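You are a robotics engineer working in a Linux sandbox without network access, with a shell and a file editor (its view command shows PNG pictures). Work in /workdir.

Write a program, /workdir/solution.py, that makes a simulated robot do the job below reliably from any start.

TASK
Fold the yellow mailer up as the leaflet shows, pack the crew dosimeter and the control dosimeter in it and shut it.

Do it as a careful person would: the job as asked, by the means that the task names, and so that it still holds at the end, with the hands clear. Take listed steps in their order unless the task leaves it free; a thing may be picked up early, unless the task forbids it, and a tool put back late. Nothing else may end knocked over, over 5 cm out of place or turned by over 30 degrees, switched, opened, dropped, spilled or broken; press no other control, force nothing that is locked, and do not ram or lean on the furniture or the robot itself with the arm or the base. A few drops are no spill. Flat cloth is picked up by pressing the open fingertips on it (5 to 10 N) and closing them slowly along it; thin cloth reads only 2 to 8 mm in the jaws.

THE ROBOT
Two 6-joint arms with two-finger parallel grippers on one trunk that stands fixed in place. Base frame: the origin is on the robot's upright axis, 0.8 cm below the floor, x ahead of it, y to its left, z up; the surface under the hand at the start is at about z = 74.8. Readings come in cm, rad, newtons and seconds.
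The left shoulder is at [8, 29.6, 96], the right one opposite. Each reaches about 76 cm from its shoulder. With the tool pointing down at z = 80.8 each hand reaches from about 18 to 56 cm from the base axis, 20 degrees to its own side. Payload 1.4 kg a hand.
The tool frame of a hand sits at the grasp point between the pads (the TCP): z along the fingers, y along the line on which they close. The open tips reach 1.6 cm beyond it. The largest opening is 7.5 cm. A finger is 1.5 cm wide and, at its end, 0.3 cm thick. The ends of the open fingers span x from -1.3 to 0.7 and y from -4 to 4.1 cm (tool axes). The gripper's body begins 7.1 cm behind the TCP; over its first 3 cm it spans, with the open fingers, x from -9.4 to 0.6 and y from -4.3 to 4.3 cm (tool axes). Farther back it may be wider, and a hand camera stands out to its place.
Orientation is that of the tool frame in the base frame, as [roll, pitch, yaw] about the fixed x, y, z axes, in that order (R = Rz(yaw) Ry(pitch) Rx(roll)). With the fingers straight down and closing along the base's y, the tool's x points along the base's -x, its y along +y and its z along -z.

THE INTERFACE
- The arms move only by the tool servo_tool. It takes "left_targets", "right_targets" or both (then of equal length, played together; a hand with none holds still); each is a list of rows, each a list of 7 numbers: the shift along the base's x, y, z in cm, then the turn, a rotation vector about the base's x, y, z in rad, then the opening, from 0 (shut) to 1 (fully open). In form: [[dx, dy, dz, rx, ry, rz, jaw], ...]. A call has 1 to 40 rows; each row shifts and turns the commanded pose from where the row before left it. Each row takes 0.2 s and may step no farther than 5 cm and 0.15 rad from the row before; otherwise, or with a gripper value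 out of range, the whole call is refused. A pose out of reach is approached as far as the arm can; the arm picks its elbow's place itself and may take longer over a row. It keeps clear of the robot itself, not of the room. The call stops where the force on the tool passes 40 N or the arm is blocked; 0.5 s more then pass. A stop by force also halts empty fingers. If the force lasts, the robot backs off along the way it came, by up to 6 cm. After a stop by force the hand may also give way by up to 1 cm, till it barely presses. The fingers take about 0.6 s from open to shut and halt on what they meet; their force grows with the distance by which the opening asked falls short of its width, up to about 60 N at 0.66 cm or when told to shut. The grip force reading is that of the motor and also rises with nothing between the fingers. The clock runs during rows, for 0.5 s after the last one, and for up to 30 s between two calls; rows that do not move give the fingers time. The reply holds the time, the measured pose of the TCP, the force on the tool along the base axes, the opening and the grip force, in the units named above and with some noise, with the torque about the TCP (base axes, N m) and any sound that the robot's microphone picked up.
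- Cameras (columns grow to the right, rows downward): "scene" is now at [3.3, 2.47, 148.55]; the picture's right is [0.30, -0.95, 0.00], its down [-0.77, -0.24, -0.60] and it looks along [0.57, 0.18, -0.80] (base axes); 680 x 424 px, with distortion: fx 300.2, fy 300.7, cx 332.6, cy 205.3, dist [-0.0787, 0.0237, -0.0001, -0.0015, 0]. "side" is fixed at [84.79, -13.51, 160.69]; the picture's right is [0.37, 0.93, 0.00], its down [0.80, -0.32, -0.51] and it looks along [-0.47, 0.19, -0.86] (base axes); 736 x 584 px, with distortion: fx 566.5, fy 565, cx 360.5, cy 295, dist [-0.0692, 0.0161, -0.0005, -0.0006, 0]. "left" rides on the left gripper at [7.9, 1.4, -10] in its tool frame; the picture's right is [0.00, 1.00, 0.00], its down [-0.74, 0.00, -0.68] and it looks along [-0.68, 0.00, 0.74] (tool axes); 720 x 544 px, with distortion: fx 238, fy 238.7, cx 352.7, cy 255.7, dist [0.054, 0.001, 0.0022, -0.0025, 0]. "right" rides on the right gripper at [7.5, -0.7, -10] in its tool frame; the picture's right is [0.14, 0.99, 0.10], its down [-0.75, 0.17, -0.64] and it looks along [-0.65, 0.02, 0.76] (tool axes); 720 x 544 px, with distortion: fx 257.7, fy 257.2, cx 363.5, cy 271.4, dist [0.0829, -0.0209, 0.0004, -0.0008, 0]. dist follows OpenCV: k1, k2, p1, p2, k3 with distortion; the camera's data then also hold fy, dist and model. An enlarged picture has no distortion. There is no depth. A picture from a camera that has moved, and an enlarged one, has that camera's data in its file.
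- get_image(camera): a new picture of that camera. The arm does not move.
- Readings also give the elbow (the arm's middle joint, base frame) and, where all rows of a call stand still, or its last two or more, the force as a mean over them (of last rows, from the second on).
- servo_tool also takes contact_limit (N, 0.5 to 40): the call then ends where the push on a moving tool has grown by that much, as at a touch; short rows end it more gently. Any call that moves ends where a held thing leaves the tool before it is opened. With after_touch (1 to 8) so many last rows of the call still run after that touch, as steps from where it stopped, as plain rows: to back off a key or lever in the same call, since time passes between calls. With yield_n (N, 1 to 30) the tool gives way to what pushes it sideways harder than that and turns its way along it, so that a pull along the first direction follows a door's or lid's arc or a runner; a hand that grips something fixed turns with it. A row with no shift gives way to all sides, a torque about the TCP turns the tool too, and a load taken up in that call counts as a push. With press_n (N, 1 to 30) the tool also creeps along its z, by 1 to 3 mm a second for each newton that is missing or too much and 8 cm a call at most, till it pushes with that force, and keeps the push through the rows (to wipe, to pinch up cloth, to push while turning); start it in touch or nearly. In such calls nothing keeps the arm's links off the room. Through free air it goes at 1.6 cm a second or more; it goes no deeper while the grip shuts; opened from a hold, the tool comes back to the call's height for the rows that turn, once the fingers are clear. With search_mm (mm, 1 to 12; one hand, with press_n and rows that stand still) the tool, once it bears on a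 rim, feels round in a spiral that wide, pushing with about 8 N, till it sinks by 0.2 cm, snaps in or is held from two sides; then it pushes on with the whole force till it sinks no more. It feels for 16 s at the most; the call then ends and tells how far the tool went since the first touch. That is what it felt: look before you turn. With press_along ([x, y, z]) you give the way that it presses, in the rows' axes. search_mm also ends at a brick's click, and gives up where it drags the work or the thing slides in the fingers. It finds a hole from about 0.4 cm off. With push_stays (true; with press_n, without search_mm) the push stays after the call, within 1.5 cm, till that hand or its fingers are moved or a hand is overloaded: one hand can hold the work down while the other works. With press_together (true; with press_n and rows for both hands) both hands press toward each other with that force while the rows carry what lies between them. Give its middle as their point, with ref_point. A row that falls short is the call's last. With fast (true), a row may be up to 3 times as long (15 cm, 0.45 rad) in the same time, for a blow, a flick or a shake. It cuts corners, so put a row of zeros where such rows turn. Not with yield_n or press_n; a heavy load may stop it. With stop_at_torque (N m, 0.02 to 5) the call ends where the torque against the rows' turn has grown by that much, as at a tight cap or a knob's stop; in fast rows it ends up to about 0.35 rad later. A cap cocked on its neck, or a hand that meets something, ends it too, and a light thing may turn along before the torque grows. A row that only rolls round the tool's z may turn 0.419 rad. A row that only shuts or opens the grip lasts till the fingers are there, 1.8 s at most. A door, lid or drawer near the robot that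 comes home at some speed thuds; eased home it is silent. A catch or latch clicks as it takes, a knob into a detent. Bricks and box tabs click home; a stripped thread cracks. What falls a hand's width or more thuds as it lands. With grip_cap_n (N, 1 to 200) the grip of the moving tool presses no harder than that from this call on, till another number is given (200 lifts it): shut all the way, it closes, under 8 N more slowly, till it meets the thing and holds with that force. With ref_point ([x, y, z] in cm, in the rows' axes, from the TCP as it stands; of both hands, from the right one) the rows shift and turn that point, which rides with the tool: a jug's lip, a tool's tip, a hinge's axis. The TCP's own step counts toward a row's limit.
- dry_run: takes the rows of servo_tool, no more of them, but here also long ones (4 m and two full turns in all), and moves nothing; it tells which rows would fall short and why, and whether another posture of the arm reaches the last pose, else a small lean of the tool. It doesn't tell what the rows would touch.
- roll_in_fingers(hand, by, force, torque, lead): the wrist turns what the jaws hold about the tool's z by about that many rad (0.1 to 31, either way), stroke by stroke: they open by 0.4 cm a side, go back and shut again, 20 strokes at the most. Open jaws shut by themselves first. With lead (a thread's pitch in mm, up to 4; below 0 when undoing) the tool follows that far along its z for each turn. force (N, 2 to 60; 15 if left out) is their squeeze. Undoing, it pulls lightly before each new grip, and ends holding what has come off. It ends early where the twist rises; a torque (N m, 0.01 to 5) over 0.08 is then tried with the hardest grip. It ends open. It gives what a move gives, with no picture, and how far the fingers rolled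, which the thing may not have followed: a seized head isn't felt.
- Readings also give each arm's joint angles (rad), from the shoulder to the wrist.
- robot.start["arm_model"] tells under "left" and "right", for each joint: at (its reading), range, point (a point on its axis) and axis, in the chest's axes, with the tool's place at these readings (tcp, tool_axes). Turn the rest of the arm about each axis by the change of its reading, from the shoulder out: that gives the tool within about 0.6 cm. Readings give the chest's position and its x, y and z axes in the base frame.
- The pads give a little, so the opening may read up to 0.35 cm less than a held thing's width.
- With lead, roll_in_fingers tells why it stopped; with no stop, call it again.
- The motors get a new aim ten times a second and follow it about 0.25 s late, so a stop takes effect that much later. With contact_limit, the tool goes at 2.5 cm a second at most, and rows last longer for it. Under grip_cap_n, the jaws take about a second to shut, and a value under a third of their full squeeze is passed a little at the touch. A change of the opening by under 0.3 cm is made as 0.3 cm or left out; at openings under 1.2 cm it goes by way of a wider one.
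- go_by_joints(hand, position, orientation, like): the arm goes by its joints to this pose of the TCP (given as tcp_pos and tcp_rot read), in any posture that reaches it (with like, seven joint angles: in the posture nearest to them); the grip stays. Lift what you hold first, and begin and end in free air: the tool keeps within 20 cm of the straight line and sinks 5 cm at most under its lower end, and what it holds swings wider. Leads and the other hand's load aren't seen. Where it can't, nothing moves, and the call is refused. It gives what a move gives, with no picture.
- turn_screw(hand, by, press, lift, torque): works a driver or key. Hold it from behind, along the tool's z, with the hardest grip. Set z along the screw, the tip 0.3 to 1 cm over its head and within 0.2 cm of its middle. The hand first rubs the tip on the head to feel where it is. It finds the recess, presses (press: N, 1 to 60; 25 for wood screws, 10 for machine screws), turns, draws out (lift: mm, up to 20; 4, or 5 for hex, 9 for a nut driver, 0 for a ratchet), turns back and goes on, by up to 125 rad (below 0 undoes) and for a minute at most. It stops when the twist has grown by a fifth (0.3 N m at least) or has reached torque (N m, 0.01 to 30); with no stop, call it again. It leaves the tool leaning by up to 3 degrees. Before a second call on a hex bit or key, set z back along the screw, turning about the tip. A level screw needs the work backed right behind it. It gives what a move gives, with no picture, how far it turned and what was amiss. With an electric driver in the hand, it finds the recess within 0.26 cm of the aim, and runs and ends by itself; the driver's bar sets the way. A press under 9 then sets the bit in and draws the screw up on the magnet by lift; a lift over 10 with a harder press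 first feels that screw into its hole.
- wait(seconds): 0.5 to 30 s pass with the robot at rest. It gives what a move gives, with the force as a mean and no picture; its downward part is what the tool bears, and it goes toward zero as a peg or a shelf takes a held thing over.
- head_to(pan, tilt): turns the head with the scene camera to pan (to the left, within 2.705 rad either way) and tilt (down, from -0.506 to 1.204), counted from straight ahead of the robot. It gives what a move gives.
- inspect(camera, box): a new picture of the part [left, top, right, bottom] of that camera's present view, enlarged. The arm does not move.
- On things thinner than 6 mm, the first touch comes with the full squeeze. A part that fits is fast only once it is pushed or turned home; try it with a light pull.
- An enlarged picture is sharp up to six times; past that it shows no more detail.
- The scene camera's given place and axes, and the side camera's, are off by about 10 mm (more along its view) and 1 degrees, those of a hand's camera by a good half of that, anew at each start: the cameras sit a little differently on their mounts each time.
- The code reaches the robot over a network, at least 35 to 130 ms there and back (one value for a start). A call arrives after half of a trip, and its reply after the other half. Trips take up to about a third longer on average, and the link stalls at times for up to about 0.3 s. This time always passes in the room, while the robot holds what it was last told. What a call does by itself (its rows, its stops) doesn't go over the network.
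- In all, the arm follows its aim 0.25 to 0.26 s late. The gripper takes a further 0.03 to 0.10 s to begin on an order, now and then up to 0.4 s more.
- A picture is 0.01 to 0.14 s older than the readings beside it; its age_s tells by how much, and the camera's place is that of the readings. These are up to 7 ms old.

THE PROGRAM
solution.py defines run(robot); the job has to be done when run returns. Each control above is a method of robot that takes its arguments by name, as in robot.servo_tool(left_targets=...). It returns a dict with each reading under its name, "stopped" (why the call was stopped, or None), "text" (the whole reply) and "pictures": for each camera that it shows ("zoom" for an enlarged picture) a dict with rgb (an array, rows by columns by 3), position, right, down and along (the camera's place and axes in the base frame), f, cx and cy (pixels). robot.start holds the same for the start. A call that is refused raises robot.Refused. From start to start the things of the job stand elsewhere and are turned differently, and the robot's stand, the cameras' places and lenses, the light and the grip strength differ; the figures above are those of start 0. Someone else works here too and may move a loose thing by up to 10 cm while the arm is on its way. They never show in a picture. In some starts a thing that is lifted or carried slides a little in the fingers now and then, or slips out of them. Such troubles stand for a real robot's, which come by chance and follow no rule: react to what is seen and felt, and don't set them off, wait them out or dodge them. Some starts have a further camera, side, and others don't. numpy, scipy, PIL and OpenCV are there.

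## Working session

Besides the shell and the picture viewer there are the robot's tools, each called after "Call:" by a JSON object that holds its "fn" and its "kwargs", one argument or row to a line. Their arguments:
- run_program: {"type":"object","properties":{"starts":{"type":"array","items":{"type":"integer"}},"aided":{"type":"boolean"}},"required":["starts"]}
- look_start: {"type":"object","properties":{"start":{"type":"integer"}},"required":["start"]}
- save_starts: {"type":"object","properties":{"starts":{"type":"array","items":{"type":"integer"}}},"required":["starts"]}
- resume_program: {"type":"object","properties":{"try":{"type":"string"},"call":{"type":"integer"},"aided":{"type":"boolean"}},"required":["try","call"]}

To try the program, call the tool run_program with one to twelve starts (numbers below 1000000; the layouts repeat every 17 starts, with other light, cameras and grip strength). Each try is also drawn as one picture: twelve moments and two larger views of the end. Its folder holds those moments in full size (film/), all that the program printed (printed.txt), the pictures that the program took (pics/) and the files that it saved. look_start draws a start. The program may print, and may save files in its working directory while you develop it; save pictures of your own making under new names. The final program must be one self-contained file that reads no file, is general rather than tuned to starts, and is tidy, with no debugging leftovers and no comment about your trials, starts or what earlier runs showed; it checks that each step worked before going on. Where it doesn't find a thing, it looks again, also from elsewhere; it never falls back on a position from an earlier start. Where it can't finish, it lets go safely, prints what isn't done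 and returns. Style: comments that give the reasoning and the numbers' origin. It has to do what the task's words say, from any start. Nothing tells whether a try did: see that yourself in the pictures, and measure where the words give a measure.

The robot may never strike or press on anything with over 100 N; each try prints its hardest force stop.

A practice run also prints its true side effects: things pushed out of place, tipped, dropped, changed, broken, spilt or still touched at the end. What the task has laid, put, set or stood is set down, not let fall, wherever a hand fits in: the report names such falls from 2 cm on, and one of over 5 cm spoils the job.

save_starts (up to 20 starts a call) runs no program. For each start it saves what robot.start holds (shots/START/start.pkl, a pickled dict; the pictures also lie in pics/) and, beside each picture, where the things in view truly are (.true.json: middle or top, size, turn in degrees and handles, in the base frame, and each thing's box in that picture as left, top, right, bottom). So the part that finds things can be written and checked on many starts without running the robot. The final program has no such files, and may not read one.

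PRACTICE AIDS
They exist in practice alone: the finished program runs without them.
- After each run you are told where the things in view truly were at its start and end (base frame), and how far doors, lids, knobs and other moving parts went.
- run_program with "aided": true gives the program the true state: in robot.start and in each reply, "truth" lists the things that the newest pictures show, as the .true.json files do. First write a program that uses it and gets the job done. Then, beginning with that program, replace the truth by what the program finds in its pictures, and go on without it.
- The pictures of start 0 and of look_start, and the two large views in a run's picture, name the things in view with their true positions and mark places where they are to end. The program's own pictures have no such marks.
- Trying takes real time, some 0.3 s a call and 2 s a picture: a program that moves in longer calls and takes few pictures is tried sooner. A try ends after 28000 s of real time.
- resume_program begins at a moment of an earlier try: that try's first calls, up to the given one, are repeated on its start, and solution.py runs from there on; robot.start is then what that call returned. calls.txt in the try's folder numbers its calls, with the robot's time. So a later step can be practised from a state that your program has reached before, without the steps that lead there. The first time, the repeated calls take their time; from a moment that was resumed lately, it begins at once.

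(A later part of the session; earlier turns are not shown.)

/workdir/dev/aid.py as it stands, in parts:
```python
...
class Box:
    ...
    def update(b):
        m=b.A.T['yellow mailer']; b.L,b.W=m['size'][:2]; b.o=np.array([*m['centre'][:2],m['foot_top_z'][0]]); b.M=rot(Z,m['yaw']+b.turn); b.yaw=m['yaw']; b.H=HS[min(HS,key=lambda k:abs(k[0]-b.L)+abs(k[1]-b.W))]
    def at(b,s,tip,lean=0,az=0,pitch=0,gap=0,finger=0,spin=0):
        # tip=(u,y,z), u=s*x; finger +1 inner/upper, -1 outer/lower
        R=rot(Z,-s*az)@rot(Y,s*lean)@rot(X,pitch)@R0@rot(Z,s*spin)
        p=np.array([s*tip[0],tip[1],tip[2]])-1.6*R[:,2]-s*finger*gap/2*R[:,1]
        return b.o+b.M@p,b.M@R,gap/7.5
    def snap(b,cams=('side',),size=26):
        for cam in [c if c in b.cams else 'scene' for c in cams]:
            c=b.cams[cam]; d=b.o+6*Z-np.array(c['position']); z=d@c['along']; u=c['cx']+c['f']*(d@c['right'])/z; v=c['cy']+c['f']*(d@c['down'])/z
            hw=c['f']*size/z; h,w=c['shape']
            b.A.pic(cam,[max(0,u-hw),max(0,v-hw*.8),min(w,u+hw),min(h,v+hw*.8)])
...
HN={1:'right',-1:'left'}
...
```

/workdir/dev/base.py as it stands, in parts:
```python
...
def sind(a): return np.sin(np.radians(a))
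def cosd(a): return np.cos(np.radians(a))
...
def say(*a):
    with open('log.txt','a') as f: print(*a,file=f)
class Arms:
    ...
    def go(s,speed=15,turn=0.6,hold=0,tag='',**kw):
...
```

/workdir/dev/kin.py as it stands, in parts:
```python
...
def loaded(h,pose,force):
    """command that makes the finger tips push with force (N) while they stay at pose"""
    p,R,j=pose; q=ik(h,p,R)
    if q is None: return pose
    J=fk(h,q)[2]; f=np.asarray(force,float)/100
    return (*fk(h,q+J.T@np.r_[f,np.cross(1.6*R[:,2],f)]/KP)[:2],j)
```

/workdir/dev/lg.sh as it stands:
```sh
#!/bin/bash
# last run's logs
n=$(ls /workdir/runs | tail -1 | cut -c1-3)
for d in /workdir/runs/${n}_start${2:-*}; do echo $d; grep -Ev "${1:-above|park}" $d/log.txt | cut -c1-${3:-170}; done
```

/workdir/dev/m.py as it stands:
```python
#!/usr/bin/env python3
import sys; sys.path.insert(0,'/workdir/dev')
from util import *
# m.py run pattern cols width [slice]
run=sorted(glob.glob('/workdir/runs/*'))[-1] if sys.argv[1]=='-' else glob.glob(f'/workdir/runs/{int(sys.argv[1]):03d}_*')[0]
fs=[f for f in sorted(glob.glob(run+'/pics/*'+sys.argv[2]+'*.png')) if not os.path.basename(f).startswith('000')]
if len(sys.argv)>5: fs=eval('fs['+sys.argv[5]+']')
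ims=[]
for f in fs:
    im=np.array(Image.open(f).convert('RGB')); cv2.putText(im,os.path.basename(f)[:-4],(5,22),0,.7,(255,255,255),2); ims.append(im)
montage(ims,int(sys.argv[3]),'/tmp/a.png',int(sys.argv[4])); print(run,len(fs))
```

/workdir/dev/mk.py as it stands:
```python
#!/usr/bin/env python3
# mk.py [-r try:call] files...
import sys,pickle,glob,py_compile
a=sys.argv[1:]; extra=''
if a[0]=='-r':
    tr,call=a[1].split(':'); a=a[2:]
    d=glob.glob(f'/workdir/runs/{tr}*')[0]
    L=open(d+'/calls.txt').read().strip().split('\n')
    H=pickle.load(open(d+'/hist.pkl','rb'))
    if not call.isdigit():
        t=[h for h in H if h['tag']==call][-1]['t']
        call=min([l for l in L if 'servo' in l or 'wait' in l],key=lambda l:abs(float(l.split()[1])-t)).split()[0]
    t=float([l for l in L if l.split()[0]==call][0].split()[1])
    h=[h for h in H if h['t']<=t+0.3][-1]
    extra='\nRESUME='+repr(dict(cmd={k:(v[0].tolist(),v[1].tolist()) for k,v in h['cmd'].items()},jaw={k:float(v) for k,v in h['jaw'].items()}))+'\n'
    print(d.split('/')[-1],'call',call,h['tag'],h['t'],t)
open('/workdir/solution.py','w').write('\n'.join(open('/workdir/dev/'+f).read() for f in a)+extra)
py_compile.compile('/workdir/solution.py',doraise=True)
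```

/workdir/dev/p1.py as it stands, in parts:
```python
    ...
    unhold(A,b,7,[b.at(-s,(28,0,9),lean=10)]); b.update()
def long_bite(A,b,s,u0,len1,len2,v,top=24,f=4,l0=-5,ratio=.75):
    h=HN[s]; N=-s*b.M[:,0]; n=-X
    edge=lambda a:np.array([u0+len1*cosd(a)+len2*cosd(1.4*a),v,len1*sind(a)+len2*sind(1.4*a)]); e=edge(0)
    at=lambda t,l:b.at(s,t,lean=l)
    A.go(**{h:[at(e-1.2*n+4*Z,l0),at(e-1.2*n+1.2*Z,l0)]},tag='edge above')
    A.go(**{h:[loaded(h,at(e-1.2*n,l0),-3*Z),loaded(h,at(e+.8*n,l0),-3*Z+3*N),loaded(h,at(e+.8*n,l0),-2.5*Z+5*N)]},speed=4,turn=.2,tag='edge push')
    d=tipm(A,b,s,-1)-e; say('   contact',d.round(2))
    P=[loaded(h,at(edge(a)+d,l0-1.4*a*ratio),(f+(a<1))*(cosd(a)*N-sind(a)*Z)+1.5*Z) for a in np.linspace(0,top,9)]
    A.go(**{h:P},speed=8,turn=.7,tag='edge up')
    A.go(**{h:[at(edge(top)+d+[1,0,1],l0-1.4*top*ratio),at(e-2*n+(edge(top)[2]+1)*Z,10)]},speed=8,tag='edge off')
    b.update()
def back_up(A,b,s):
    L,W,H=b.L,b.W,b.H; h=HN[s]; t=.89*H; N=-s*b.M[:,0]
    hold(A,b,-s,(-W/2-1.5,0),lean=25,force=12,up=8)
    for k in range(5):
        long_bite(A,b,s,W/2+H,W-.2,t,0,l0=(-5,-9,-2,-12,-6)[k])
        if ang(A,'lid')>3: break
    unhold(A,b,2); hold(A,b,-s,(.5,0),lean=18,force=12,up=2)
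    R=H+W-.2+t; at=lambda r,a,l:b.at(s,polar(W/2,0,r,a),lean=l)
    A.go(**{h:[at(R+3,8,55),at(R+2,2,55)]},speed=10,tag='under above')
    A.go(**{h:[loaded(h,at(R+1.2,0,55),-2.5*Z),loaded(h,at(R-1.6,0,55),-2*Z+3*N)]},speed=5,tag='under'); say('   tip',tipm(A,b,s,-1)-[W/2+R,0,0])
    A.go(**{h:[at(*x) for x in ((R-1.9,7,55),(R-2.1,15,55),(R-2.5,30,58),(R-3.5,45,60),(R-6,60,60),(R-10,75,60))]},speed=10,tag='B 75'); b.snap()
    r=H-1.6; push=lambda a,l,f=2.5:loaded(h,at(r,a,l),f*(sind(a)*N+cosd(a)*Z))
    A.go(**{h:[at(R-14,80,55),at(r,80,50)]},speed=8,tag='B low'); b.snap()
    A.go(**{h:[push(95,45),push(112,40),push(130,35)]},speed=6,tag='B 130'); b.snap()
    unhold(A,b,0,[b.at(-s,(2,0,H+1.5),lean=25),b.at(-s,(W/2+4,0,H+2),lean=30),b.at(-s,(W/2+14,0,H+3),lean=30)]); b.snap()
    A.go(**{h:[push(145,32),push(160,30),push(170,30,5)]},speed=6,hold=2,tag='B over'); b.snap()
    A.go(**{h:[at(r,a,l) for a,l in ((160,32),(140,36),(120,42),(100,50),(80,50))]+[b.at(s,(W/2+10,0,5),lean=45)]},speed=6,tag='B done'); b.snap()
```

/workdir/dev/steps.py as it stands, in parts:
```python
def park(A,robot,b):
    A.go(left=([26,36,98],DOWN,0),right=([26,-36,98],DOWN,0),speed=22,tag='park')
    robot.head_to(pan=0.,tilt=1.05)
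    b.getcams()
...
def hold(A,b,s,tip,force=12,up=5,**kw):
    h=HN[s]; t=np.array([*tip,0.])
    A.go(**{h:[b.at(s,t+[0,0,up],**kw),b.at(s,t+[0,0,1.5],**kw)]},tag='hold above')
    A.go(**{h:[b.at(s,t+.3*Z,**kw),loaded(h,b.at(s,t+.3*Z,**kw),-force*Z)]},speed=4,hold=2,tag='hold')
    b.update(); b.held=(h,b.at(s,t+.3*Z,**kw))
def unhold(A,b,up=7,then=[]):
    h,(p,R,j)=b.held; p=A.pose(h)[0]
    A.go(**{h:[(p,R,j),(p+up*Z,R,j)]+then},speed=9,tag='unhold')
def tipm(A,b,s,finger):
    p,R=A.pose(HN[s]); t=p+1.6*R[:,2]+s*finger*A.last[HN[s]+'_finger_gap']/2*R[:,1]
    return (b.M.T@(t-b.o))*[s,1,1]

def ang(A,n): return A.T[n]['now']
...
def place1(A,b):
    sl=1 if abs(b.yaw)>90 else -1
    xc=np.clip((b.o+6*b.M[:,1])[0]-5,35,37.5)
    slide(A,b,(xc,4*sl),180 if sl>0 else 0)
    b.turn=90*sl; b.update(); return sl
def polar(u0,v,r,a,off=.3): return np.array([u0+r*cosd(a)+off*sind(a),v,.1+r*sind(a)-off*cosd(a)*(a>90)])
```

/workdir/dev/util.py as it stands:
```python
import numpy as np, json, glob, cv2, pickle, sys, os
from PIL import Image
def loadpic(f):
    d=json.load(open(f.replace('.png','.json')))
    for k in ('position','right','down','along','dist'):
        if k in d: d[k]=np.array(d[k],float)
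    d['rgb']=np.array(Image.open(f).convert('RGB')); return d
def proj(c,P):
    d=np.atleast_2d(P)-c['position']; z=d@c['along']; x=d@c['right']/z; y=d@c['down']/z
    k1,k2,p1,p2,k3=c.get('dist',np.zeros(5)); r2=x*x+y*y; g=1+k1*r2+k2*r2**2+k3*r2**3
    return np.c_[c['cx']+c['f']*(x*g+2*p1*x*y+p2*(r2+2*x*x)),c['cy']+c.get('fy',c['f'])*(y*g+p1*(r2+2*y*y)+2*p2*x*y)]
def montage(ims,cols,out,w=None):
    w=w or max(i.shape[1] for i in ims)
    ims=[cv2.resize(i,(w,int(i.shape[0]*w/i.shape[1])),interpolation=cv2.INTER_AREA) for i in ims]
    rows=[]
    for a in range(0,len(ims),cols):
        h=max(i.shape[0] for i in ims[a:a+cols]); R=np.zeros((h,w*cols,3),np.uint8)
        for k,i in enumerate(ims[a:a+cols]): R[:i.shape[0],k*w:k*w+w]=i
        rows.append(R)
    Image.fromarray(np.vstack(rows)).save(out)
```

Call:
{"fn": "run_program", "kwargs": {
  "starts": [4,2],
  "aided": true
}}

```text
start 4: the program ran to its end; ended at 128 s after 66 calls; force stops 0; side effects: none; picture: runs/036_start4/film.png
truly, at the start (base frame, cm): yellow mailer middle [34.5, 8.2, 73.1], turned 167.0 degrees; crew dosimeter middle [39.2, 33.5, 74.0], turned 178.0 degrees; yellow mailer inside top [34.4, 7.7, 73.2], turned 167.0 degrees; control dosimeter middle [24.7, -35.6, 74.0], turned 143.0 degrees; yellow mailer lid middle [30.3, -9.6, 73.1], turned to 0.0 degrees (shut 90.0, open 0.0); yellow mailer left lid wing middle [39.1, -12.0, 73.1], turned to 0.0 degrees (shut 90.0, open 0.0); yellow mailer back wall middle [32.4, -0.8, 73.1], turned to -0.0 degrees (shut 90.0, open 0.0); yellow mailer tuck flap middle [28.3, -18.1, 73.1], turned to -0.0 degrees (shut 90.0, open 0.0); yellow mailer right lid wing middle [21.3, -7.8, 73.1], turned to 0.0 degrees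 (shut 90.0, open 0.0); yellow mailer left back ear middle [42.5, -3.0, 73.1], turned to 0.0 degrees (shut 90.0, open 0.0); yellow mailer right back ear middle [22.3, 1.8, 73.1], turned to 0.0 degrees (shut 90.0, open 0.0); yellow mailer left outer wall middle [44.8, 5.7, 73.1], turned to 0.0 degrees (shut 90.0, open 0.0); yellow mailer left wall top middle [47.8, 5.0, 73.1], turned to 0.0 degrees (shut 90.0, open 0.0); yellow mailer right outer wall middle [24.1, 10.6, 73.1], turned to -0.0 degrees (shut 90.0, open 0.0); yellow mailer left inner wall middle [50.8, 4.3, 73.1], turned to 0.0 degrees (shut 90.0, open 0.0); yellow mailer right wall top middle [21.1, 11.3, 73.1], turned to -0.0 degrees (shut 90.0, open 0.0)
truly, at the end (base frame, cm): yellow mailer middle [35.7, 9.2, 73.1], turned 175.0 degrees; crew dosimeter middle [39.2, 33.5, 74.0], turned 178.0 degrees; yellow mailer inside top [35.6, 8.7, 73.2], turned 175.0 degrees; control dosimeter middle [24.7, -35.6, 74.0], turned 143.0 degrees; yellow mailer lid middle [34.7, -2.4, 80.0], turned to 87.0 degrees (shut 90.0, open 0.0); yellow mailer front wall middle [36.4, 18.3, 73.2], turned to 0.2 degrees (shut 90.0, open 0.0); yellow mailer back wall middle [34.9, 0.0, 73.5], turned to 6.1 degrees (shut 90.0, open 0.0); yellow mailer left lid wing middle [43.8, -3.2, 80.3], turned to -1.3 degrees (shut 90.0, open 0.0); yellow mailer right lid wing middle [25.6, -1.7, 80.3], turned to -1.3 degrees (shut 90.0, open 0.0); yellow mailer tuck flap middle [34.7, -2.9, 88.6], turned to -21.3 degrees (shut 90.0, open 0.0); yellow mailer right front ear middle [26.1, 19.0, 73.2], turned to 0.0 degrees (shut 90.0, open 0.0); yellow mailer left front ear middle [46.7, 17.3, 73.2], turned to 0.2 degrees (shut 90.0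, open 0.0); yellow mailer left back ear middle [45.3, -0.6, 73.4], turned to 0.1 degrees (shut 90.0, open 0.0); yellow mailer right back ear middle [24.6, 1.1, 73.5], turned to 0.4 degrees (shut 90.0, open 0.0); yellow mailer right outer wall middle [25.1, 10.1, 73.2], turned to 0.2 degrees (shut 90.0, open 0.0); yellow mailer right wall top middle [22.0, 10.3, 73.2], turned to -0.0 degrees (shut 90.0, open 0.0)
truly, parts that move: yellow mailer lid turns from 90 (shut) to 0 (open) degrees: 0 at the start, 0 to 151.2 on the way, 87 at the end; yellow mailer left lid wing turns from 90 (shut) to 0 (open) degrees: 0 at the start, -12.2 to 0 on the way, -1.3 at the end; yellow mailer back wall turns from 90 (shut) to 0 (open) degrees: -0 at the start, -0 to 27.1 on the way, 6.1 at the end; yellow mailer tuck flap turns from 90 (shut) to 0 (open) degrees: -0 at the start, -47.9 to 6.8 on the way, -21.3 at the end; yellow mailer right lid wing turns from 90 (shut) to 0 (open) degrees: 0 at the start, -12.2 to 0 on the way, -1.3 at the end; yellow mailer left back ear turns from 90 (shut) to 0 (open) degrees: 0 at the start, 0 to 0.1 on the way, 0.1 at the end; yellow mailer right back ear turns from 90 (shut) to 0 (open) degrees: 0 at the start, 0 to 0.4 on the way, 0.4 at the end; yellow mailer left outer wall turns from 90 (shut) to 0 (open) degrees: 0 at the start, 0 to 0.1 on the way, 0.1 at the end

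start 2: the program ran to its end; ended at 155 s after 78 calls; force stops 0; side effects: none; picture: runs/036_start2/film.png
truly, at the start (base frame, cm): yellow mailer middle [41.5, 1.8, 74.5], turned -86.0 degrees; crew dosimeter middle [55.3, 28.2, 75.4], turned -135.0 degrees; yellow mailer inside top [42.0, 1.9, 74.6], turned -86.0 degrees; control dosimeter middle [35.5, -31.3, 75.4], turned 84.0 degrees; yellow mailer right front ear middle [33.3, -9.5, 74.5], turned to -0.0 degrees (shut 90.0, open 0.0); yellow mailer right wall top middle [42.4, -11.8, 74.5], turned to 0.0 degrees (shut 90.0, open 0.0); yellow mailer right outer wall middle [42.2, -9.0, 74.5], turned to 0.0 degrees (shut 90.0, open 0.0); yellow mailer right inner wall middle [42.6, -14.6, 74.5], turned to 0.0 degrees (shut 90.0, open 0.0); yellow mailer front wall middle [32.5, 1.3, 74.5], turned to 0.0 degrees (shut 90.0, open 0.0); yellow mailer right back ear middle [51.1, -8.4, 74.5], turned to 0.0 degrees (shut 90.0, open 0.0); yellow mailer left front ear middle [32.0, 12.0, 74.5], turned to -0.0 degrees (shut 90.0, open 0.0); yellow mailer back wall middle [50.6, 2.4, 74.5], turned to -0.0 degrees (shut 90.0, open 0.0); yellow mailer left outer wall middle [40.8, 12.6, 74.5], turned to 0.0 degrees (shut 90.0, open 0.0); yellow mailer left wall top middle [40.7, 15.5, 74.5], turned to 0.0 degrees (shut 90.0, open 0.0); yellow mailer right lid wing middle [60.4, -6.3, 74.5], turned to 0.0 degrees (shut 90.0, open 0.0); yellow mailer left back ear middle [49.7, 13.2, 74.5], turned to 0.0 degrees (shut 90.0, open 0.0)
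truly, at the end (base frame, cm): yellow mailer middle [35.8, -15.4, 74.5], turned -8.0 degrees; crew dosimeter middle [55.3, 28.2, 75.4], turned -135.0 degrees; yellow mailer inside top [35.9, -14.9, 74.6], turned -8.0 degrees; control dosimeter middle [35.5, -31.3, 75.4], turned 83.0 degrees; yellow mailer front wall middle [34.6, -24.3, 74.6], turned to 1.1 degrees (shut 90.0, open 0.0); yellow mailer tuck flap middle [38.8, 6.6, 87.1], turned to 1.2 degrees (shut 90.0, open 0.0); yellow mailer right front ear middle [45.3, -25.7, 74.6], turned to 0.9 degrees (shut 90.0, open 0.0); yellow mailer lid middle [38.0, 0.2, 81.4], turned to 9.3 degrees (shut 90.0, open 0.0); yellow mailer left lid wing middle [28.8, 1.6, 81.6], turned to 0.0 degrees (shut 90.0, open 0.0); yellow mailer left front ear middle [24.0, -22.8, 74.6], turned to -0.0 degrees (shut 90.0, open 0.0); yellow mailer right outer wall middle [46.6, -16.8, 74.5], turned to 0.1 degrees (shut 90.0, open 0.0); yellow mailer right lid wing middle [47.2, -0.9, 81.6], turned to 0.5 degrees (shut 90.0, open 0.0); yellow mailer right wall top middle [49.4, -17.2, 74.5], turned to 0.1 degrees (shut 90.0, open 0.0); yellow mailer left outer wall middle [25.1, -13.9, 74.5], turned to -0.1 degrees (shut 90.0, open 0.0); yellow mailer right inner wall middle [52.1, -17.6, 74.6], turned to -0.0 degrees (shut 90.0, open 0.0); yellow mailer back wall middle [37.0, -6.8, 75.9], turned to 31.5 degrees (shut 90.0, open 0.0)
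truly, parts that move: yellow mailer right front ear turns from 90 (shut) to 0 (open) degrees: -0 at the start, -0 to 1 on the way, 0.9 at the end; yellow mailer right wall top turns from 90 (shut) to 0 (open) degrees: 0 at the start, 0 to 0.1 on the way, 0.1 at the end; yellow mailer right outer wall turns from 90 (shut) to 0 (open) degrees: 0 at the start, 0 to 0.1 on the way, 0.1 at the end; yellow mailer right inner wall turns from 90 (shut) to 0 (open) degrees: 0 at the start, 0 to 0 on the way, -0 at the end; yellow mailer front wall turns from 90 (shut) to 0 (open) degrees: 0 at the start, 0 to 1.2 on the way, 1.1 at the end; yellow mailer right back ear turns from 90 (shut) to 0 (open) degrees: 0 at the start, 0 to 0.1 on the way, 0.1 at the end; yellow mailer left front ear turns from 90 (shut) to 0 (open) degrees: -0 at the start, -0 to -0 on the way, -0 at the end; yellow mailer back wall turns from 90 (shut) to 0 (open) degrees: -0 at the start, -0 to 77.3 on the way, 31.5 at the end
```

```bash
cd /workdir; dev/lg.sh 'above|park|slid|tips|edge off|edge push' '*' 130; dev/m.py 36 zoom 4 400
```

```text
/workdir/runs/036_start2
37.6 placed | l e[ 0.  -0.   0.1] F[-2.  2. -1.] g0.0 | r e[-0.2 -0.2 -0.1] F[ 3.  1. -1.] g0.0 :: [37.4, -4.0, 74.5] -3/0 
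43.2 hold | l e[ 4.2 -4.5  6.4] F[ 1.  1. 18.] g0.0 :: [37.4, -4.0, 74.5] -3/0 
44.1 ff | l e[ 4.  -3.6  6.1] F[-0.  3. 16.] g0.0 :: [37.4, -4.0, 74.5] -3/0 
   contact [-0.3 -0.4  0.2]
50.9 ear up | r e[-0.2 -0.1 -0.3] F[ 2.  0. -1.] g0.0 :: [37.4, -4.0, 74.5] -3/0 
   contact [-0.3 -0.4  0.2]
58.8 ear up | r e[-0.1 -0.1 -0.2] F[ 1.  1. -0.] g0.0 :: [37.4, -4.0, 74.5] -3/0 
   contact [-0.2 -0.4  0.2]
66.9 ear up | r e[-0.2 -0.2 -0.3] F[ 1.  1. -0.] g0.0 :: [37.4, -4.0, 74.5] -3/0 
   contact [-0.2 -0.6  0.2]
75.0 ear up | r e[-0.2 -0.2 -0.3] F[ 2.  1. -1.] g0.0 :: [37.4, -4.0, 74.5] -3/0 
   contact [-0.2 -0.4  0.2]
83.0 ear up | r e[-0.2 -0.1 -0.2] F[ 2.  0. -1.] g0.0 :: [37.4, -4.0, 74.5] -3/0 
90.2 scoop | r e[ 0.6 -1.8  0.6] F[ 0. -8.  5.] g2.98 :: [37.4, -4.0, 74.5] -3/0 
   tip [-0.8  0.3  0.2]
92.5 pinch | r e[-0.1 -0.3 -0.2] F[ 0. -0.  0.] g0.0 :: [37.4, -4.0, 74.5] -2/0 
95.3 F 70 | r e[-0.3  0.  -0.2] F[-2. -0. -0.] g0.0 :: [37.4, -4.0, 74.5] -2/0 
98.8 let go | r e[-0.1 -0.1  0.1] F[-2. -1. -0.] g2.53 :: [37.4, -4.0, 74.5] -2/0 
101.8 F 60 | r e[-0.4 -0.1 -0.3] F[ 0. -1. -1.] g0.0 :: [37.4, -4.0, 74.5] -2/0 
104.9 F over | r e[0.1 0.3 1.1] F[-2.  0.  3.] g0.0 :: [37.4, -4.0, 74.5] -2/0 
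107.6 F done | r e[-0.4  0.1 -0.4] F[ 0. -1. -1.] g0.0 :: [37.4, -4.0, 74.5] -2/0 
112.8 unhold | l e[-0.1 -0.1 -0. ] F[-2. -0. -0.] g0.0 :: [37.4, -4.0, 74.5] -2/0 
118.3 hold | r e[1.8 3.4 4.4] F[-1.  1. 11.] g0.0 :: [37.4, -4.0, 74.5] -2/0 
   contact [-0.4 -0.1 -0. ]
124.7 edge up | l e[-0.6  1.6  0.7] F[-1.  4.  1.] g0.0 :: [37.4, -4.0, 74.5] -2/0 lid=26 tuck=6
128.7 unhold | r e[-0.5 -0.  -0.3] F[ 2.  0. -2.] g0.0 :: [37.3, -4.1, 74.5] -2/0 lid=4
132.6 hold | r e[1.3 2.4 3.1] F[ 1.  2. 11.] g0.0 :: [37.3, -4.1, 74.5] -2/0 
136.8 under | l e[-0.1  0.4 -0.1] F[1. 1. 2.] g0.0 :: [37.3, -4.1, 74.5] -2/0 lid=7
   tip [-1.7 -0.4 -0.3]
140.7 B 75 | l e[0.1 0.2 0.3] F[2. 2. 1.] g0.0 :: [37.3, -4.1, 74.5] -2/0 B=58 lid=23
142.7 B low | l e[-0.1  0.6 -0.1] F[ 1.  0. -0.] g0.0 :: [37.3, -4.1, 74.5] -2/0 B=57 lid=9
144.1 B 130 | l e[-0.   1.9 -0.6] F[-0.  4.  1.] g0.0 :: [37.3, -4.1, 74.5] -2/0 B=77 lid=10
148.6 unhold | r e[-0.2 -0.1 -0.2] F[-0.  0. -0.] g0.0 :: [35.8, -15.4, 74.5] -8/0 B=36 lid=10
150.5 B over | l e[ 0.2 -0.1  1.1] F[0. 0. 5.] g0.0 :: [35.8, -15.4, 74.5] -8/0 B=38 lid=10
154.7 B done | l e[-0.4 -0.  -0.1] F[-0. -0. -2.] g0.0 :: [35.8, -15.4, 74.5] -8/0 B=32 lid=9
/workdir/runs/036_start4
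11.9 placed | l e[-0.1 -0.1 -0.3] F[-2.  1. -0.] g0.0 | r e[-0.2 -0.1 -0.2] F[1. 1. 0.] g0.0 :: [34.7, 4.0, 73.2] 178/0 
17.4 hold | r e[4.5 5.  6.1] F[ 0. -0. 18.] g0.0 :: [34.8, 4.1, 73.1] 178/0 
18.4 ff | r e[4.1 4.  5.7] F[-1. -4. 19.] g0.0 :: [34.8, 4.1, 73.1] 178/0 
   contact [-0.  -0.2  0.1]
24.7 ear up | l e[-0.2 -0.1 -0.2] F[ 0. -1.  0.] g0.0 :: [34.7, 4.1, 73.1] 178/0 
   contact [ 0.  -0.1  0.2]
32.3 ear up | l e[-0.1  0.  -0.3] F[ 0. -1. -1.] g0.0 :: [34.7, 4.1, 73.1] 178/0 
   contact [ 0.  -0.2  0.1]
40.2 ear up | l e[-0.2 -0.  -0.2] F[ 2. -1. -0.] g0.0 :: [34.7, 4.1, 73.1] 178/0 
   contact [ 0.  -0.1  0.1]
48.2 ear up | l e[-0.1 -0.  -0.2] F[ 1. -0. -1.] g0.0 :: [34.7, 4.1, 73.1] 178/0 
   contact [ 0.1 -0.2  0.1]
55.9 ear up | l e[-0.1 -0.1 -0.3] F[ 1. -1.  0.] g0.0 :: [34.7, 4.1, 73.1] 178/0 
63.2 scoop | l e[0.8 1.8 0.5] F[-0.  7.  3.] g3.0 :: [34.7, 4.1, 73.1] 178/0 
   tip [-0.8  0.4  0.1]
65.6 pinch | l e[ 0.1  0.1 -0.2] F[-0.  0.  0.] g0.0 :: [34.7, 4.1, 73.1] 178/0 
68.4 F 70 | l e[-0.1 -0.2 -0.2] F[ 4.  0. -1.] g0.0 :: [34.7, 4.1, 73.1] 178/0 
71.8 let go | l e[ 0.  -0.1  0.2] F[-3. -1.  1.] g2.51 :: [34.7, 4.1, 73.1] 178/0 
75.0 F 60 | l e[-0.2 -0.  -0.2] F[-0. -0. -1.] g0.0 :: [34.7, 4.1, 73.1] 178/0 
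78.6 F over | l e[ 0.2 -0.2  0.7] F[0. 1. 2.] g0.0 :: [34.7, 4.1, 73.1] 178/0 
81.2 F done | l e[-0.2 -0.1 -0.1] F[ 0. -0. -0.] g0.0 :: [34.7, 4.1, 73.1] 178/0 
86.4 unhold | r e[-0.1  0.2 -0.3] F[ 1. -0.  0.] g0.0 :: [34.7, 4.1, 73.1] 178/0 
91.9 hold | l e[ 1.6 -2.9  3.6] F[-0. -0. 10.] g0.0 :: [34.7, 4.1, 73.2] 178/0 
   contact [-0.5 -0.2 -0.2]
98.0 edge up | r e[-1.  -1.6  0.5] F[-0. -3.  2.] g0.0 :: [34.7, 4.1, 73.2] 178/0 lid=26 tuck=7
101.7 unhold | l e[ 0.  -0.1 -0. ] F[ 1. -1. -0.] g0.0 :: [34.7, 4.1, 73.1] 178/0 lid=4
105.5 hold | l e[ 0.9 -2.1  2.5] F[-0. -0. 12.] g0.0 :: [34.7, 4.2, 73.1] 178/0 
109.6 under | r e[ 0.6 -1.1  0.4] F[-1. -2.  2.] g0.0 :: [34.7, 4.2, 73.1] 178/0 lid=6
   tip [-1.   0.4  0.3]
113.4 B 75 | r e[-0.1 -0.2  0. ] F[-0. -2.  0.] g0.0 :: [34.7, 4.2, 73.1] 178/0 B=27 lid=70
115.5 B low | r e[-0.2 -0.3  0.7] F[-2. -3.  3.] g0.0 :: [34.7, 4.2, 73.1] 178/0 lid=138 tuck=-8
117.3 B 130 | r e[-0.2 -2.   0.6] F[  1. -10.   9.] g0.0 :: [34.8, 4.7, 73.1] 178/0 lid=149 tuck=-48 lW=-5 rW=-5
121.6 unhold | l e[-0.1 -0.   0.2] F[ 1. -0.  0.] g0.0 :: [35.0, 7.4, 73.2] 177/0 B=5 lid=142 tuck=-22
123.5 B over | r e[0.9 1.6 3.6] F[-1. -3. 12.] g0.0 :: [35.7, 9.2, 73.7] 175/5 B=5 lid=151 tuck=-22 lW=-12 rW=-12
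127.7 B done | r e[-0.3  0.  -0.3] F[ 2.  0. -1.] g0.0 :: [35.7, 9.2, 73.1] 175/0 B=6 lid=87 tuck=-21
/workdir/runs/036_start4 8
```

View /tmp/a.png

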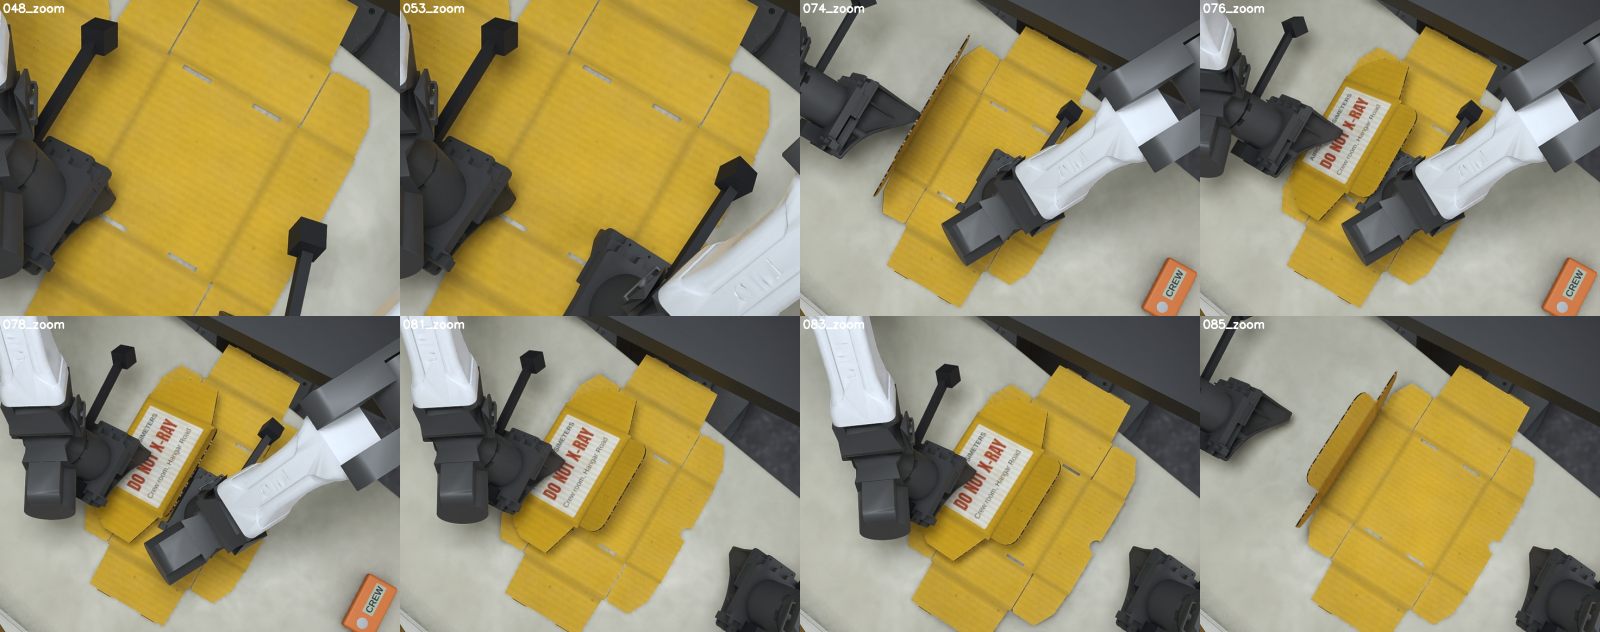

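```bash
cd /workdir; sed -i "s|glob.glob(f'/workdir/runs/{int(sys.argv\[1\]):03d}_\*')\[0\]|glob.glob(f'/workdir/runs/{sys.argv[1]}*')[0]|" dev/m.py; dev/m.py 036_start2 zoom 3 560 2:5; grep "edge push" runs/036_start2/log.txt | head -3; python3 - <<'E'
import pickle,numpy as np
H=pickle.load(open('/workdir/runs/036_start2/hist.pkl','rb'))
for h in H:
    if h['tag'] in('B 75','B low','B 130'):
        print(h['tag'],h['left_tcp_pos'],h['left_tcp_rot'],h['right_tcp_pos'],[ (t['name'],t['centre'],t.get('pivot'),t.get('now')) for t in h['truth'] if t['name'].endswith(('back wall','lid'))])
E
```

```text
/workdir/runs/036_start2 3
48.3 edge push | r e[ 1.7 -2.3  1.2] F[ 2. -4.  4.] g0.0 :: [37.4, -4.0, 74.5] -3/0 
56.4 edge push | r e[ 1.6 -2.3  1.3] F[ 2. -3.  5.] g0.0 :: [37.4, -4.0, 74.5] -3/0 
64.5 edge push | r e[ 1.7 -2.3  1.1] F[ 1. -5.  5.] g0.0 :: [37.4, -4.0, 74.5] -3/0 
B 75 [37.82, 7.48, 87.65] [-2.094, 0.01, 3.11] [37.18, -5.02, 76.19] [('yellow mailer lid', [37.7, 6.2, 85.2], [37.7, 5.2, 78.9], 23.0), ('yellow mailer back wall', [37.6, 3.8, 76.7], [37.6, 2.4, 74.5], 57.5)]
B low [37.51, 5.08, 78.94] [-2.279, -0.002, 3.11] [37.18, -5.03, 76.19] [('yellow mailer back wall', [37.6, 3.8, 76.7], [37.6, 2.4, 74.5], 57.3), ('yellow mailer lid', [37.7, 7.7, 84.7], [37.7, 5.2, 78.9], 9.4)]
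B 130 [37.36, 2.69, 78.02] [-2.583, -0.002, 3.121] [37.18, -5.03, 76.19] [('yellow mailer back wall', [37.6, 3.0, 77.1], [37.5, 2.4, 74.5], 77.3), ('yellow mailer lid', [37.6, 3.8, 86.0], [37.6, 3.5, 79.6], 9.9)]
```

View /tmp/a.png

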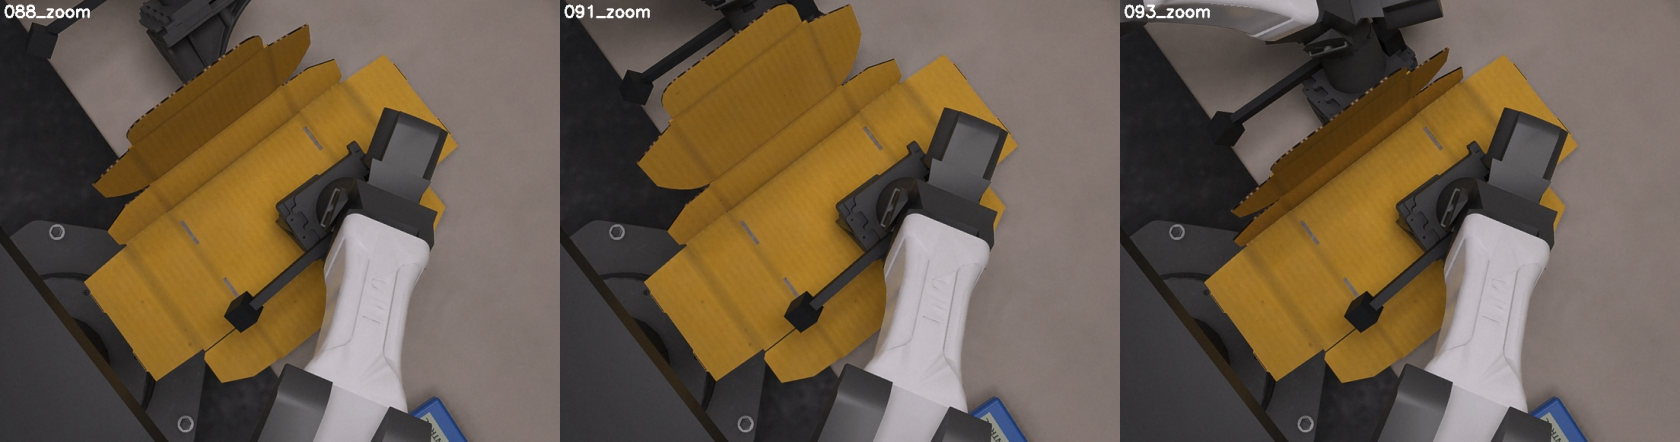

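```bash
cd /workdir/dev
python3 - <<'E'
s=open('p1.py').read()
open('p1_old.py','w').write(s)
s=s[s.index('def long_bite'):s.index('def back_up')]
s+='''def phase1(A,b,s):
    L,W,H=b.L,b.W,b.H; h=HN[s]; g=HN[-s]; t=.89*H; N=-s*b.M[:,0]
    hold(A,b,-s,(-W/2-1.5,0),lean=25,force=12,up=5)
    for k in range(5):
        long_bite(A,b,s,W/2+H,W-.2,t,0,l0=(-5,-9,-2,-12,-6)[k])
        if ang(A,'lid')>3: break
    unhold(A,b,2); hold(A,b,-s,(.5,0),lean=35,force=14,up=2)
    R=H+W-.2+t; at=lambda r,a,l,gap=0,v=0,off=0:b.at(s,polar(W/2,v,r,a,off),lean=l,gap=gap,finger=-1)
    A.go(**{h:[at(R+3,8,55,3),at(R+2,2,55,3)]},speed=10,tag='under above')
    A.go(**{h:[loaded(h,at(R+1.2,0,55,3),-2.5*Z),loaded(h,at(R-1.6,0,55,3),-2*Z+3*N)]},speed=5,tag='under'); say('   tip',tipm(A,b,s,-1)-[W/2+R,0,0])
    A.go(**{h:[at(R-2,7,58,3),at(R-2.4,15,60,3),at(R-3.2,24,60,2)]},speed=8,tag='fork')
    r=R-3.2
    A.go(**{h:at(r,25,58)},grip_cap_n=30,hold=5,tag='pinch')
    pull=lambda a,f=3:loaded(h,at(r,a,min(58,max(0,88-a))),f*(sind(a)*Z-cosd(a)*N))
    A.go(**{h:[pull(a) for a in (35,45,55,65)]},speed=12,tag='B 65')
    A.go(**{h:[pull(a) for a in (75,85,95,102)]},speed=12,tag='B 102'); b.snap()
    A.go(**{h:[pull(a,0) for a in (90,80,70,60,50)]},speed=14,tag='B 50')
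    fr=lambda r,a,gap:b.at(-s,polar(-W/2,3,r,a,0),lean=55,gap=gap)
    unhold(A,b,2,[b.at(-s,(W/2+H+4,3,4),lean=45),fr(W+H+4,32,7.5)])
    A.go(**{h:[pull(a,0) for a in (40,30,20,10)]},speed=10,tag='seesaw'); b.snap()
    A.go(**{g:fr(W+2.3,32,7.5)},speed=8,tag='round F')
    A.go(**{g:fr(W+2.3,32,0)},grip_cap_n=30,hold=5,tag='pinch F')
    A.go(**{h:[at(r,9,58,2),at(R+3,12,58,2),at(R+4,12,58)]},speed=8,tag='let go')
    def wall(tilt,a):
        return b.at(-s,polar(-W/2,3,W,tilt,0)+2.3*np.array([cosd(a),0,sind(a)]),lean=90-a)
    A.go(**{g:[wall(22,42),wall(12,52),wall(3,65)]+[loaded(g,wall(0,a),-2*Z) for a in (80,95,110,122)]},speed=8,tag='F 122'); b.snap()
    A.go(**{g:[loaded(g,wall(0,a),-2*Z) for a in (105,90,75)]},speed=8,tag='F 75'); b.update()
    r=H+1.5; push=lambda a,l,f=2:loaded(h,at(r,a,l,v=3,off=.3),f*(sind(a)*N+cosd(a)*Z))
    A.go(**{h:[at(R-4,10,62,v=3),at(r+4,22,62,v=3),push(50,62,0),push(70,60,1)]},speed=8,tag='B 70')
    A.go(**{h:[push(90,55),push(110,45),push(130,38)]},speed=7,tag='B 130'); b.snap()
    A.go(**{g:[loaded(g,wall(0,a),-2*Z) for a in (55,38)]},speed=8,tag='F 38')
    A.go(**{h:[push(145,32),push(160,30),push(172,30,4)]},speed=6,hold=2,tag='B over'); b.snap()
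    A.go(**{h:[push(a,l,0) for a,l in ((160,32),(140,36),(120,42),(100,50),(80,50))]+[b.at(s,(W/2+10,0,7),lean=45)]},speed=8,tag='B done')
    A.go(**{g:[loaded(g,wall(0,a),-2*Z) for a in (55,75,90)]},speed=8,tag='F 90'); b.snap()
'''
open('p1.py','w').write(s)
E
cat > e11.py <<'E'
def main(robot):
    A=Arms(robot); b=Box(A)
    park(A,robot,b)
    s=place1(A,b)
    A.go(**{HN[-s]:b.at(-s,(10,0,9),lean=10),HN[s]:b.at(s,(28,0,9),lean=10)},tag='placed')
    phase1(A,b,s)
E
./mk.py base.py kin.py aid.py steps.py p1.py e11.py
```

```text
(no output)
```

Call:
{"fn": "run_program", "kwargs": {
  "starts": [4,2],
  "aided": true
}}

```text
start 4: the program ran to its end; ended at 84 s after 44 calls; force stops 0; side effects: cm box front is still touched; picture: runs/037_start4/film.png
truly, at the start (base frame, cm): yellow mailer middle [34.5, 8.2, 73.1], turned 167.0 degrees; crew dosimeter middle [39.2, 33.5, 74.0], turned 178.0 degrees; yellow mailer inside top [34.4, 7.7, 73.2], turned 167.0 degrees; control dosimeter middle [24.7, -35.6, 74.0], turned 143.0 degrees; yellow mailer lid middle [30.3, -9.6, 73.1], turned to 0.0 degrees (shut 90.0, open 0.0); yellow mailer left lid wing middle [39.1, -12.0, 73.1], turned to 0.0 degrees (shut 90.0, open 0.0); yellow mailer back wall middle [32.4, -0.8, 73.1], turned to -0.0 degrees (shut 90.0, open 0.0); yellow mailer tuck flap middle [28.3, -18.1, 73.1], turned to -0.0 degrees (shut 90.0, open 0.0); yellow mailer right lid wing middle [21.3, -7.8, 73.1], turned to 0.0 degrees (shut 90.0, open 0.0); yellow mailer left back ear middle [42.5, -3.0, 73.1], turned to 0.0 degrees (shut 90.0, open 0.0); yellow mailer right back ear middle [22.3, 1.8, 73.1], turned to 0.0 degrees (shut 90.0, open 0.0); yellow mailer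 left outer wall middle [44.8, 5.7, 73.1], turned to 0.0 degrees (shut 90.0, open 0.0); yellow mailer left wall top middle [47.8, 5.0, 73.1], turned to 0.0 degrees (shut 90.0, open 0.0); yellow mailer right outer wall middle [24.1, 10.6, 73.1], turned to -0.0 degrees (shut 90.0, open 0.0); yellow mailer left inner wall middle [50.8, 4.3, 73.1], turned to 0.0 degrees (shut 90.0, open 0.0); yellow mailer right wall top middle [21.1, 11.3, 73.1], turned to -0.0 degrees (shut 90.0, open 0.0)
truly, at the end (base frame, cm): yellow mailer middle [31.2, 4.1, 73.2], turned 177.0 degrees; crew dosimeter middle [39.2, 33.5, 74.0], turned 178.0 degrees; yellow mailer inside top [31.2, 3.7, 73.3], turned 177.0 degrees; control dosimeter middle [24.7, -35.6, 74.0], turned 143.0 degrees; yellow mailer front wall middle [31.6, 10.5, 76.0], turned to 88.4 degrees (shut 90.0, open 0.0); yellow mailer left front ear middle [41.9, 10.0, 75.8], turned to 0.0 degrees (shut 90.0, open 0.0); yellow mailer left outer wall middle [41.9, 3.5, 73.2], turned to 0.1 degrees (shut 90.0, open 0.0); yellow mailer lid middle [30.8, -3.9, 84.9], turned to 6.7 degrees (shut 90.0, open 0.0); yellow mailer back wall middle [30.8, -2.8, 75.9], turned to 78.3 degrees (shut 90.0, open 0.0); yellow mailer left wall top middle [44.9, 3.4, 73.2], turned to 0.0 degrees (shut 90.0, open 0.0); yellow mailer left lid wing middle [39.9, -4.5, 85.2], turned to 0.1 degrees (shut 90.0, open 0.0); yellow mailer left back ear middle [41.1, -3.7, 75.7], turned to -7.2 degrees (shut 90.0, open 0.0); yellow mailer left inner wall middle [48.0, 3.2, 73.2], turned to -0.0 degrees (shut 90.0, open 0.0); yellow mailer right front ear middle [21.2, 11.1, 75.8], turned to -0.2 degrees (shut 90.0, open 0.0); yellow mailer right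 lid wing middle [21.7, -3.5, 85.2], turned to 0.0 degrees (shut 90.0, open 0.0); yellow mailer tuck flap middle [30.7, -4.4, 93.7], turned to 6.0 degrees (shut 90.0, open 0.0)
truly, parts that move: yellow mailer lid turns from 90 (shut) to 0 (open) degrees: 0 at the start, -0.2 to 18 on the way, 6.7 at the end; yellow mailer left lid wing turns from 90 (shut) to 0 (open) degrees: 0 at the start, 0 to 0.1 on the way, 0.1 at the end; yellow mailer back wall turns from 90 (shut) to 0 (open) degrees: -0 at the start, -0 to 150.8 on the way, 78.3 at the end; yellow mailer tuck flap turns from 90 (shut) to 0 (open) degrees: -0 at the start, -10.7 to 20.1 on the way, 6 at the end; yellow mailer right lid wing turns from 90 (shut) to 0 (open) degrees: 0 at the start, 0 to 0 on the way, 0 at the end; yellow mailer left back ear turns from 90 (shut) to 0 (open) degrees: 0 at the start, -17.8 to 0 on the way, -7.2 at the end; yellow mailer right back ear turns from 90 (shut) to 0 (open) degrees: 0 at the start, -7.2 to 1.3 on the way, -7.2 at the end; yellow mailer left outer wall turns from 90 (shut) to 0 (open) degrees: 0 at the start, 0 to 0.5 on the way, 0.1 at the end

start 2: the program ran to its end; ended at 71 s after 36 calls; force stops 0; side effects: cm box is still touched; cm box flap is still touched; picture: runs/037_start2/film.png
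truly, at the start (base frame, cm): yellow mailer middle [41.5, 1.8, 74.5], turned -86.0 degrees; crew dosimeter middle [55.3, 28.2, 75.4], turned -135.0 degrees; yellow mailer inside top [42.0, 1.9, 74.6], turned -86.0 degrees; control dosimeter middle [35.5, -31.3, 75.4], turned 84.0 degrees; yellow mailer right front ear middle [33.3, -9.5, 74.5], turned to -0.0 degrees (shut 90.0, open 0.0); yellow mailer right wall top middle [42.4, -11.8, 74.5], turned to 0.0 degrees (shut 90.0, open 0.0); yellow mailer right outer wall middle [42.2, -9.0, 74.5], turned to 0.0 degrees (shut 90.0, open 0.0); yellow mailer right inner wall middle [42.6, -14.6, 74.5], turned to 0.0 degrees (shut 90.0, open 0.0); yellow mailer front wall middle [32.5, 1.3, 74.5], turned to 0.0 degrees (shut 90.0, open 0.0); yellow mailer right back ear middle [51.1, -8.4, 74.5], turned to 0.0 degrees (shut 90.0, open 0.0); yellow mailer left front ear middle [32.0, 12.0, 74.5], turned to -0.0 degrees (shut 90.0, open 0.0); yellow mailer back wall middle [50.6, 2.4, 74.5], turned to -0.0 degrees (shut 90.0, open 0.0); yellow mailer left outer wall middle [40.8, 12.6, 74.5], turned to 0.0 degrees (shut 90.0, open 0.0); yellow mailer left wall top middle [40.7, 15.5, 74.5], turned to 0.0 degrees (shut 90.0, open 0.0); yellow mailer right lid wing middle [60.4, -6.3, 74.5], turned to 0.0 degrees (shut 90.0, open 0.0); yellow mailer left back ear middle [49.7, 13.2, 74.5], turned to 0.0 degrees (shut 90.0, open 0.0)
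truly, at the end (base frame, cm): yellow mailer middle [37.7, -4.0, 74.5], turned -2.0 degrees; crew dosimeter middle [55.3, 28.2, 75.4], turned -135.0 degrees; yellow mailer inside top [37.7, -3.5, 74.6], turned -2.0 degrees; control dosimeter middle [35.5, -31.3, 75.4], turned 84.0 degrees; yellow mailer tuck flap middle [37.9, 0.8, 94.5], turned to -11.9 degrees (shut 90.0, open 0.0); yellow mailer front wall middle [37.4, -13.0, 74.5], turned to 0.0 degrees (shut 90.0, open 0.0); yellow mailer back wall middle [37.9, 2.8, 77.1], turned to 83.3 degrees (shut 90.0, open 0.0); yellow mailer lid middle [37.9, 1.9, 85.9], turned to 17.6 degrees (shut 90.0, open 0.0); yellow mailer right outer wall middle [48.5, -4.3, 74.5], turned to 0.0 degrees (shut 90.0, open 0.0); yellow mailer left outer wall middle [26.9, -3.6, 74.5], turned to 0.0 degrees (shut 90.0, open 0.0); yellow mailer right front ear middle [48.2, -13.2, 74.5], turned to 0.0 degrees (shut 90.0, open 0.0); yellow mailer right lid wing middle [47.2, 1.6, 86.2], turned to 0.1 degrees (shut 90.0, open 0.0); yellow mailer left front ear middle [26.6, -12.5, 74.5], turned to 0.0 degrees (shut 90.0, open 0.0); yellow mailer right wall top middle [51.4, -4.4, 74.5], turned to 0.1 degrees (shut 90.0, open 0.0); yellow mailer left lid wing middle [28.6, 2.2, 86.2], turned to 0.1 degrees (shut 90.0, open 0.0); yellow mailer right back ear middle [48.7, 2.4, 77.0], turned to 0.1 degrees (shut 90.0, open 0.0)
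truly, parts that move: yellow mailer right front ear turns from 90 (shut) to 0 (open) degrees: -0 at the start, -0 to -0 on the way, 0 at the end; yellow mailer right wall top turns from 90 (shut) to 0 (open) degrees: 0 at the start, 0 to 0.1 on the way, 0.1 at the end; yellow mailer right outer wall turns from 90 (shut) to 0 (open) degrees: 0 at the start, 0 to 0 on the way, 0 at the end; yellow mailer right inner wall turns from 90 (shut) to 0 (open) degrees: 0 at the start, 0 to 0 on the way, -0 at the end; yellow mailer front wall turns from 90 (shut) to 0 (open) degrees: 0 at the start, 0 to 0.1 on the way, 0 at the end; yellow mailer right back ear turns from 90 (shut) to 0 (open) degrees: 0 at the start, 0 to 0.1 on the way, 0.1 at the end; yellow mailer left front ear turns from 90 (shut) to 0 (open) degrees: -0 at the start, -0 to -0 on the way, 0 at the end; yellow mailer back wall turns from 90 (shut) to 0 (open) degrees: -0 at the start, -0 to 83.3 on the way, 83.3 at the end
IK! B 102 left 7 8 -0.13447724026678154 [0.7 1.  0.5 1.7 1.6 0.7]
HALT B 102 ['left hand out of reach, approached as far as the arm can: row 7 (row 7: joint 4 at its end (1 is at the shoulder); short by 1.4 cm and 0.0 rad)']
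```

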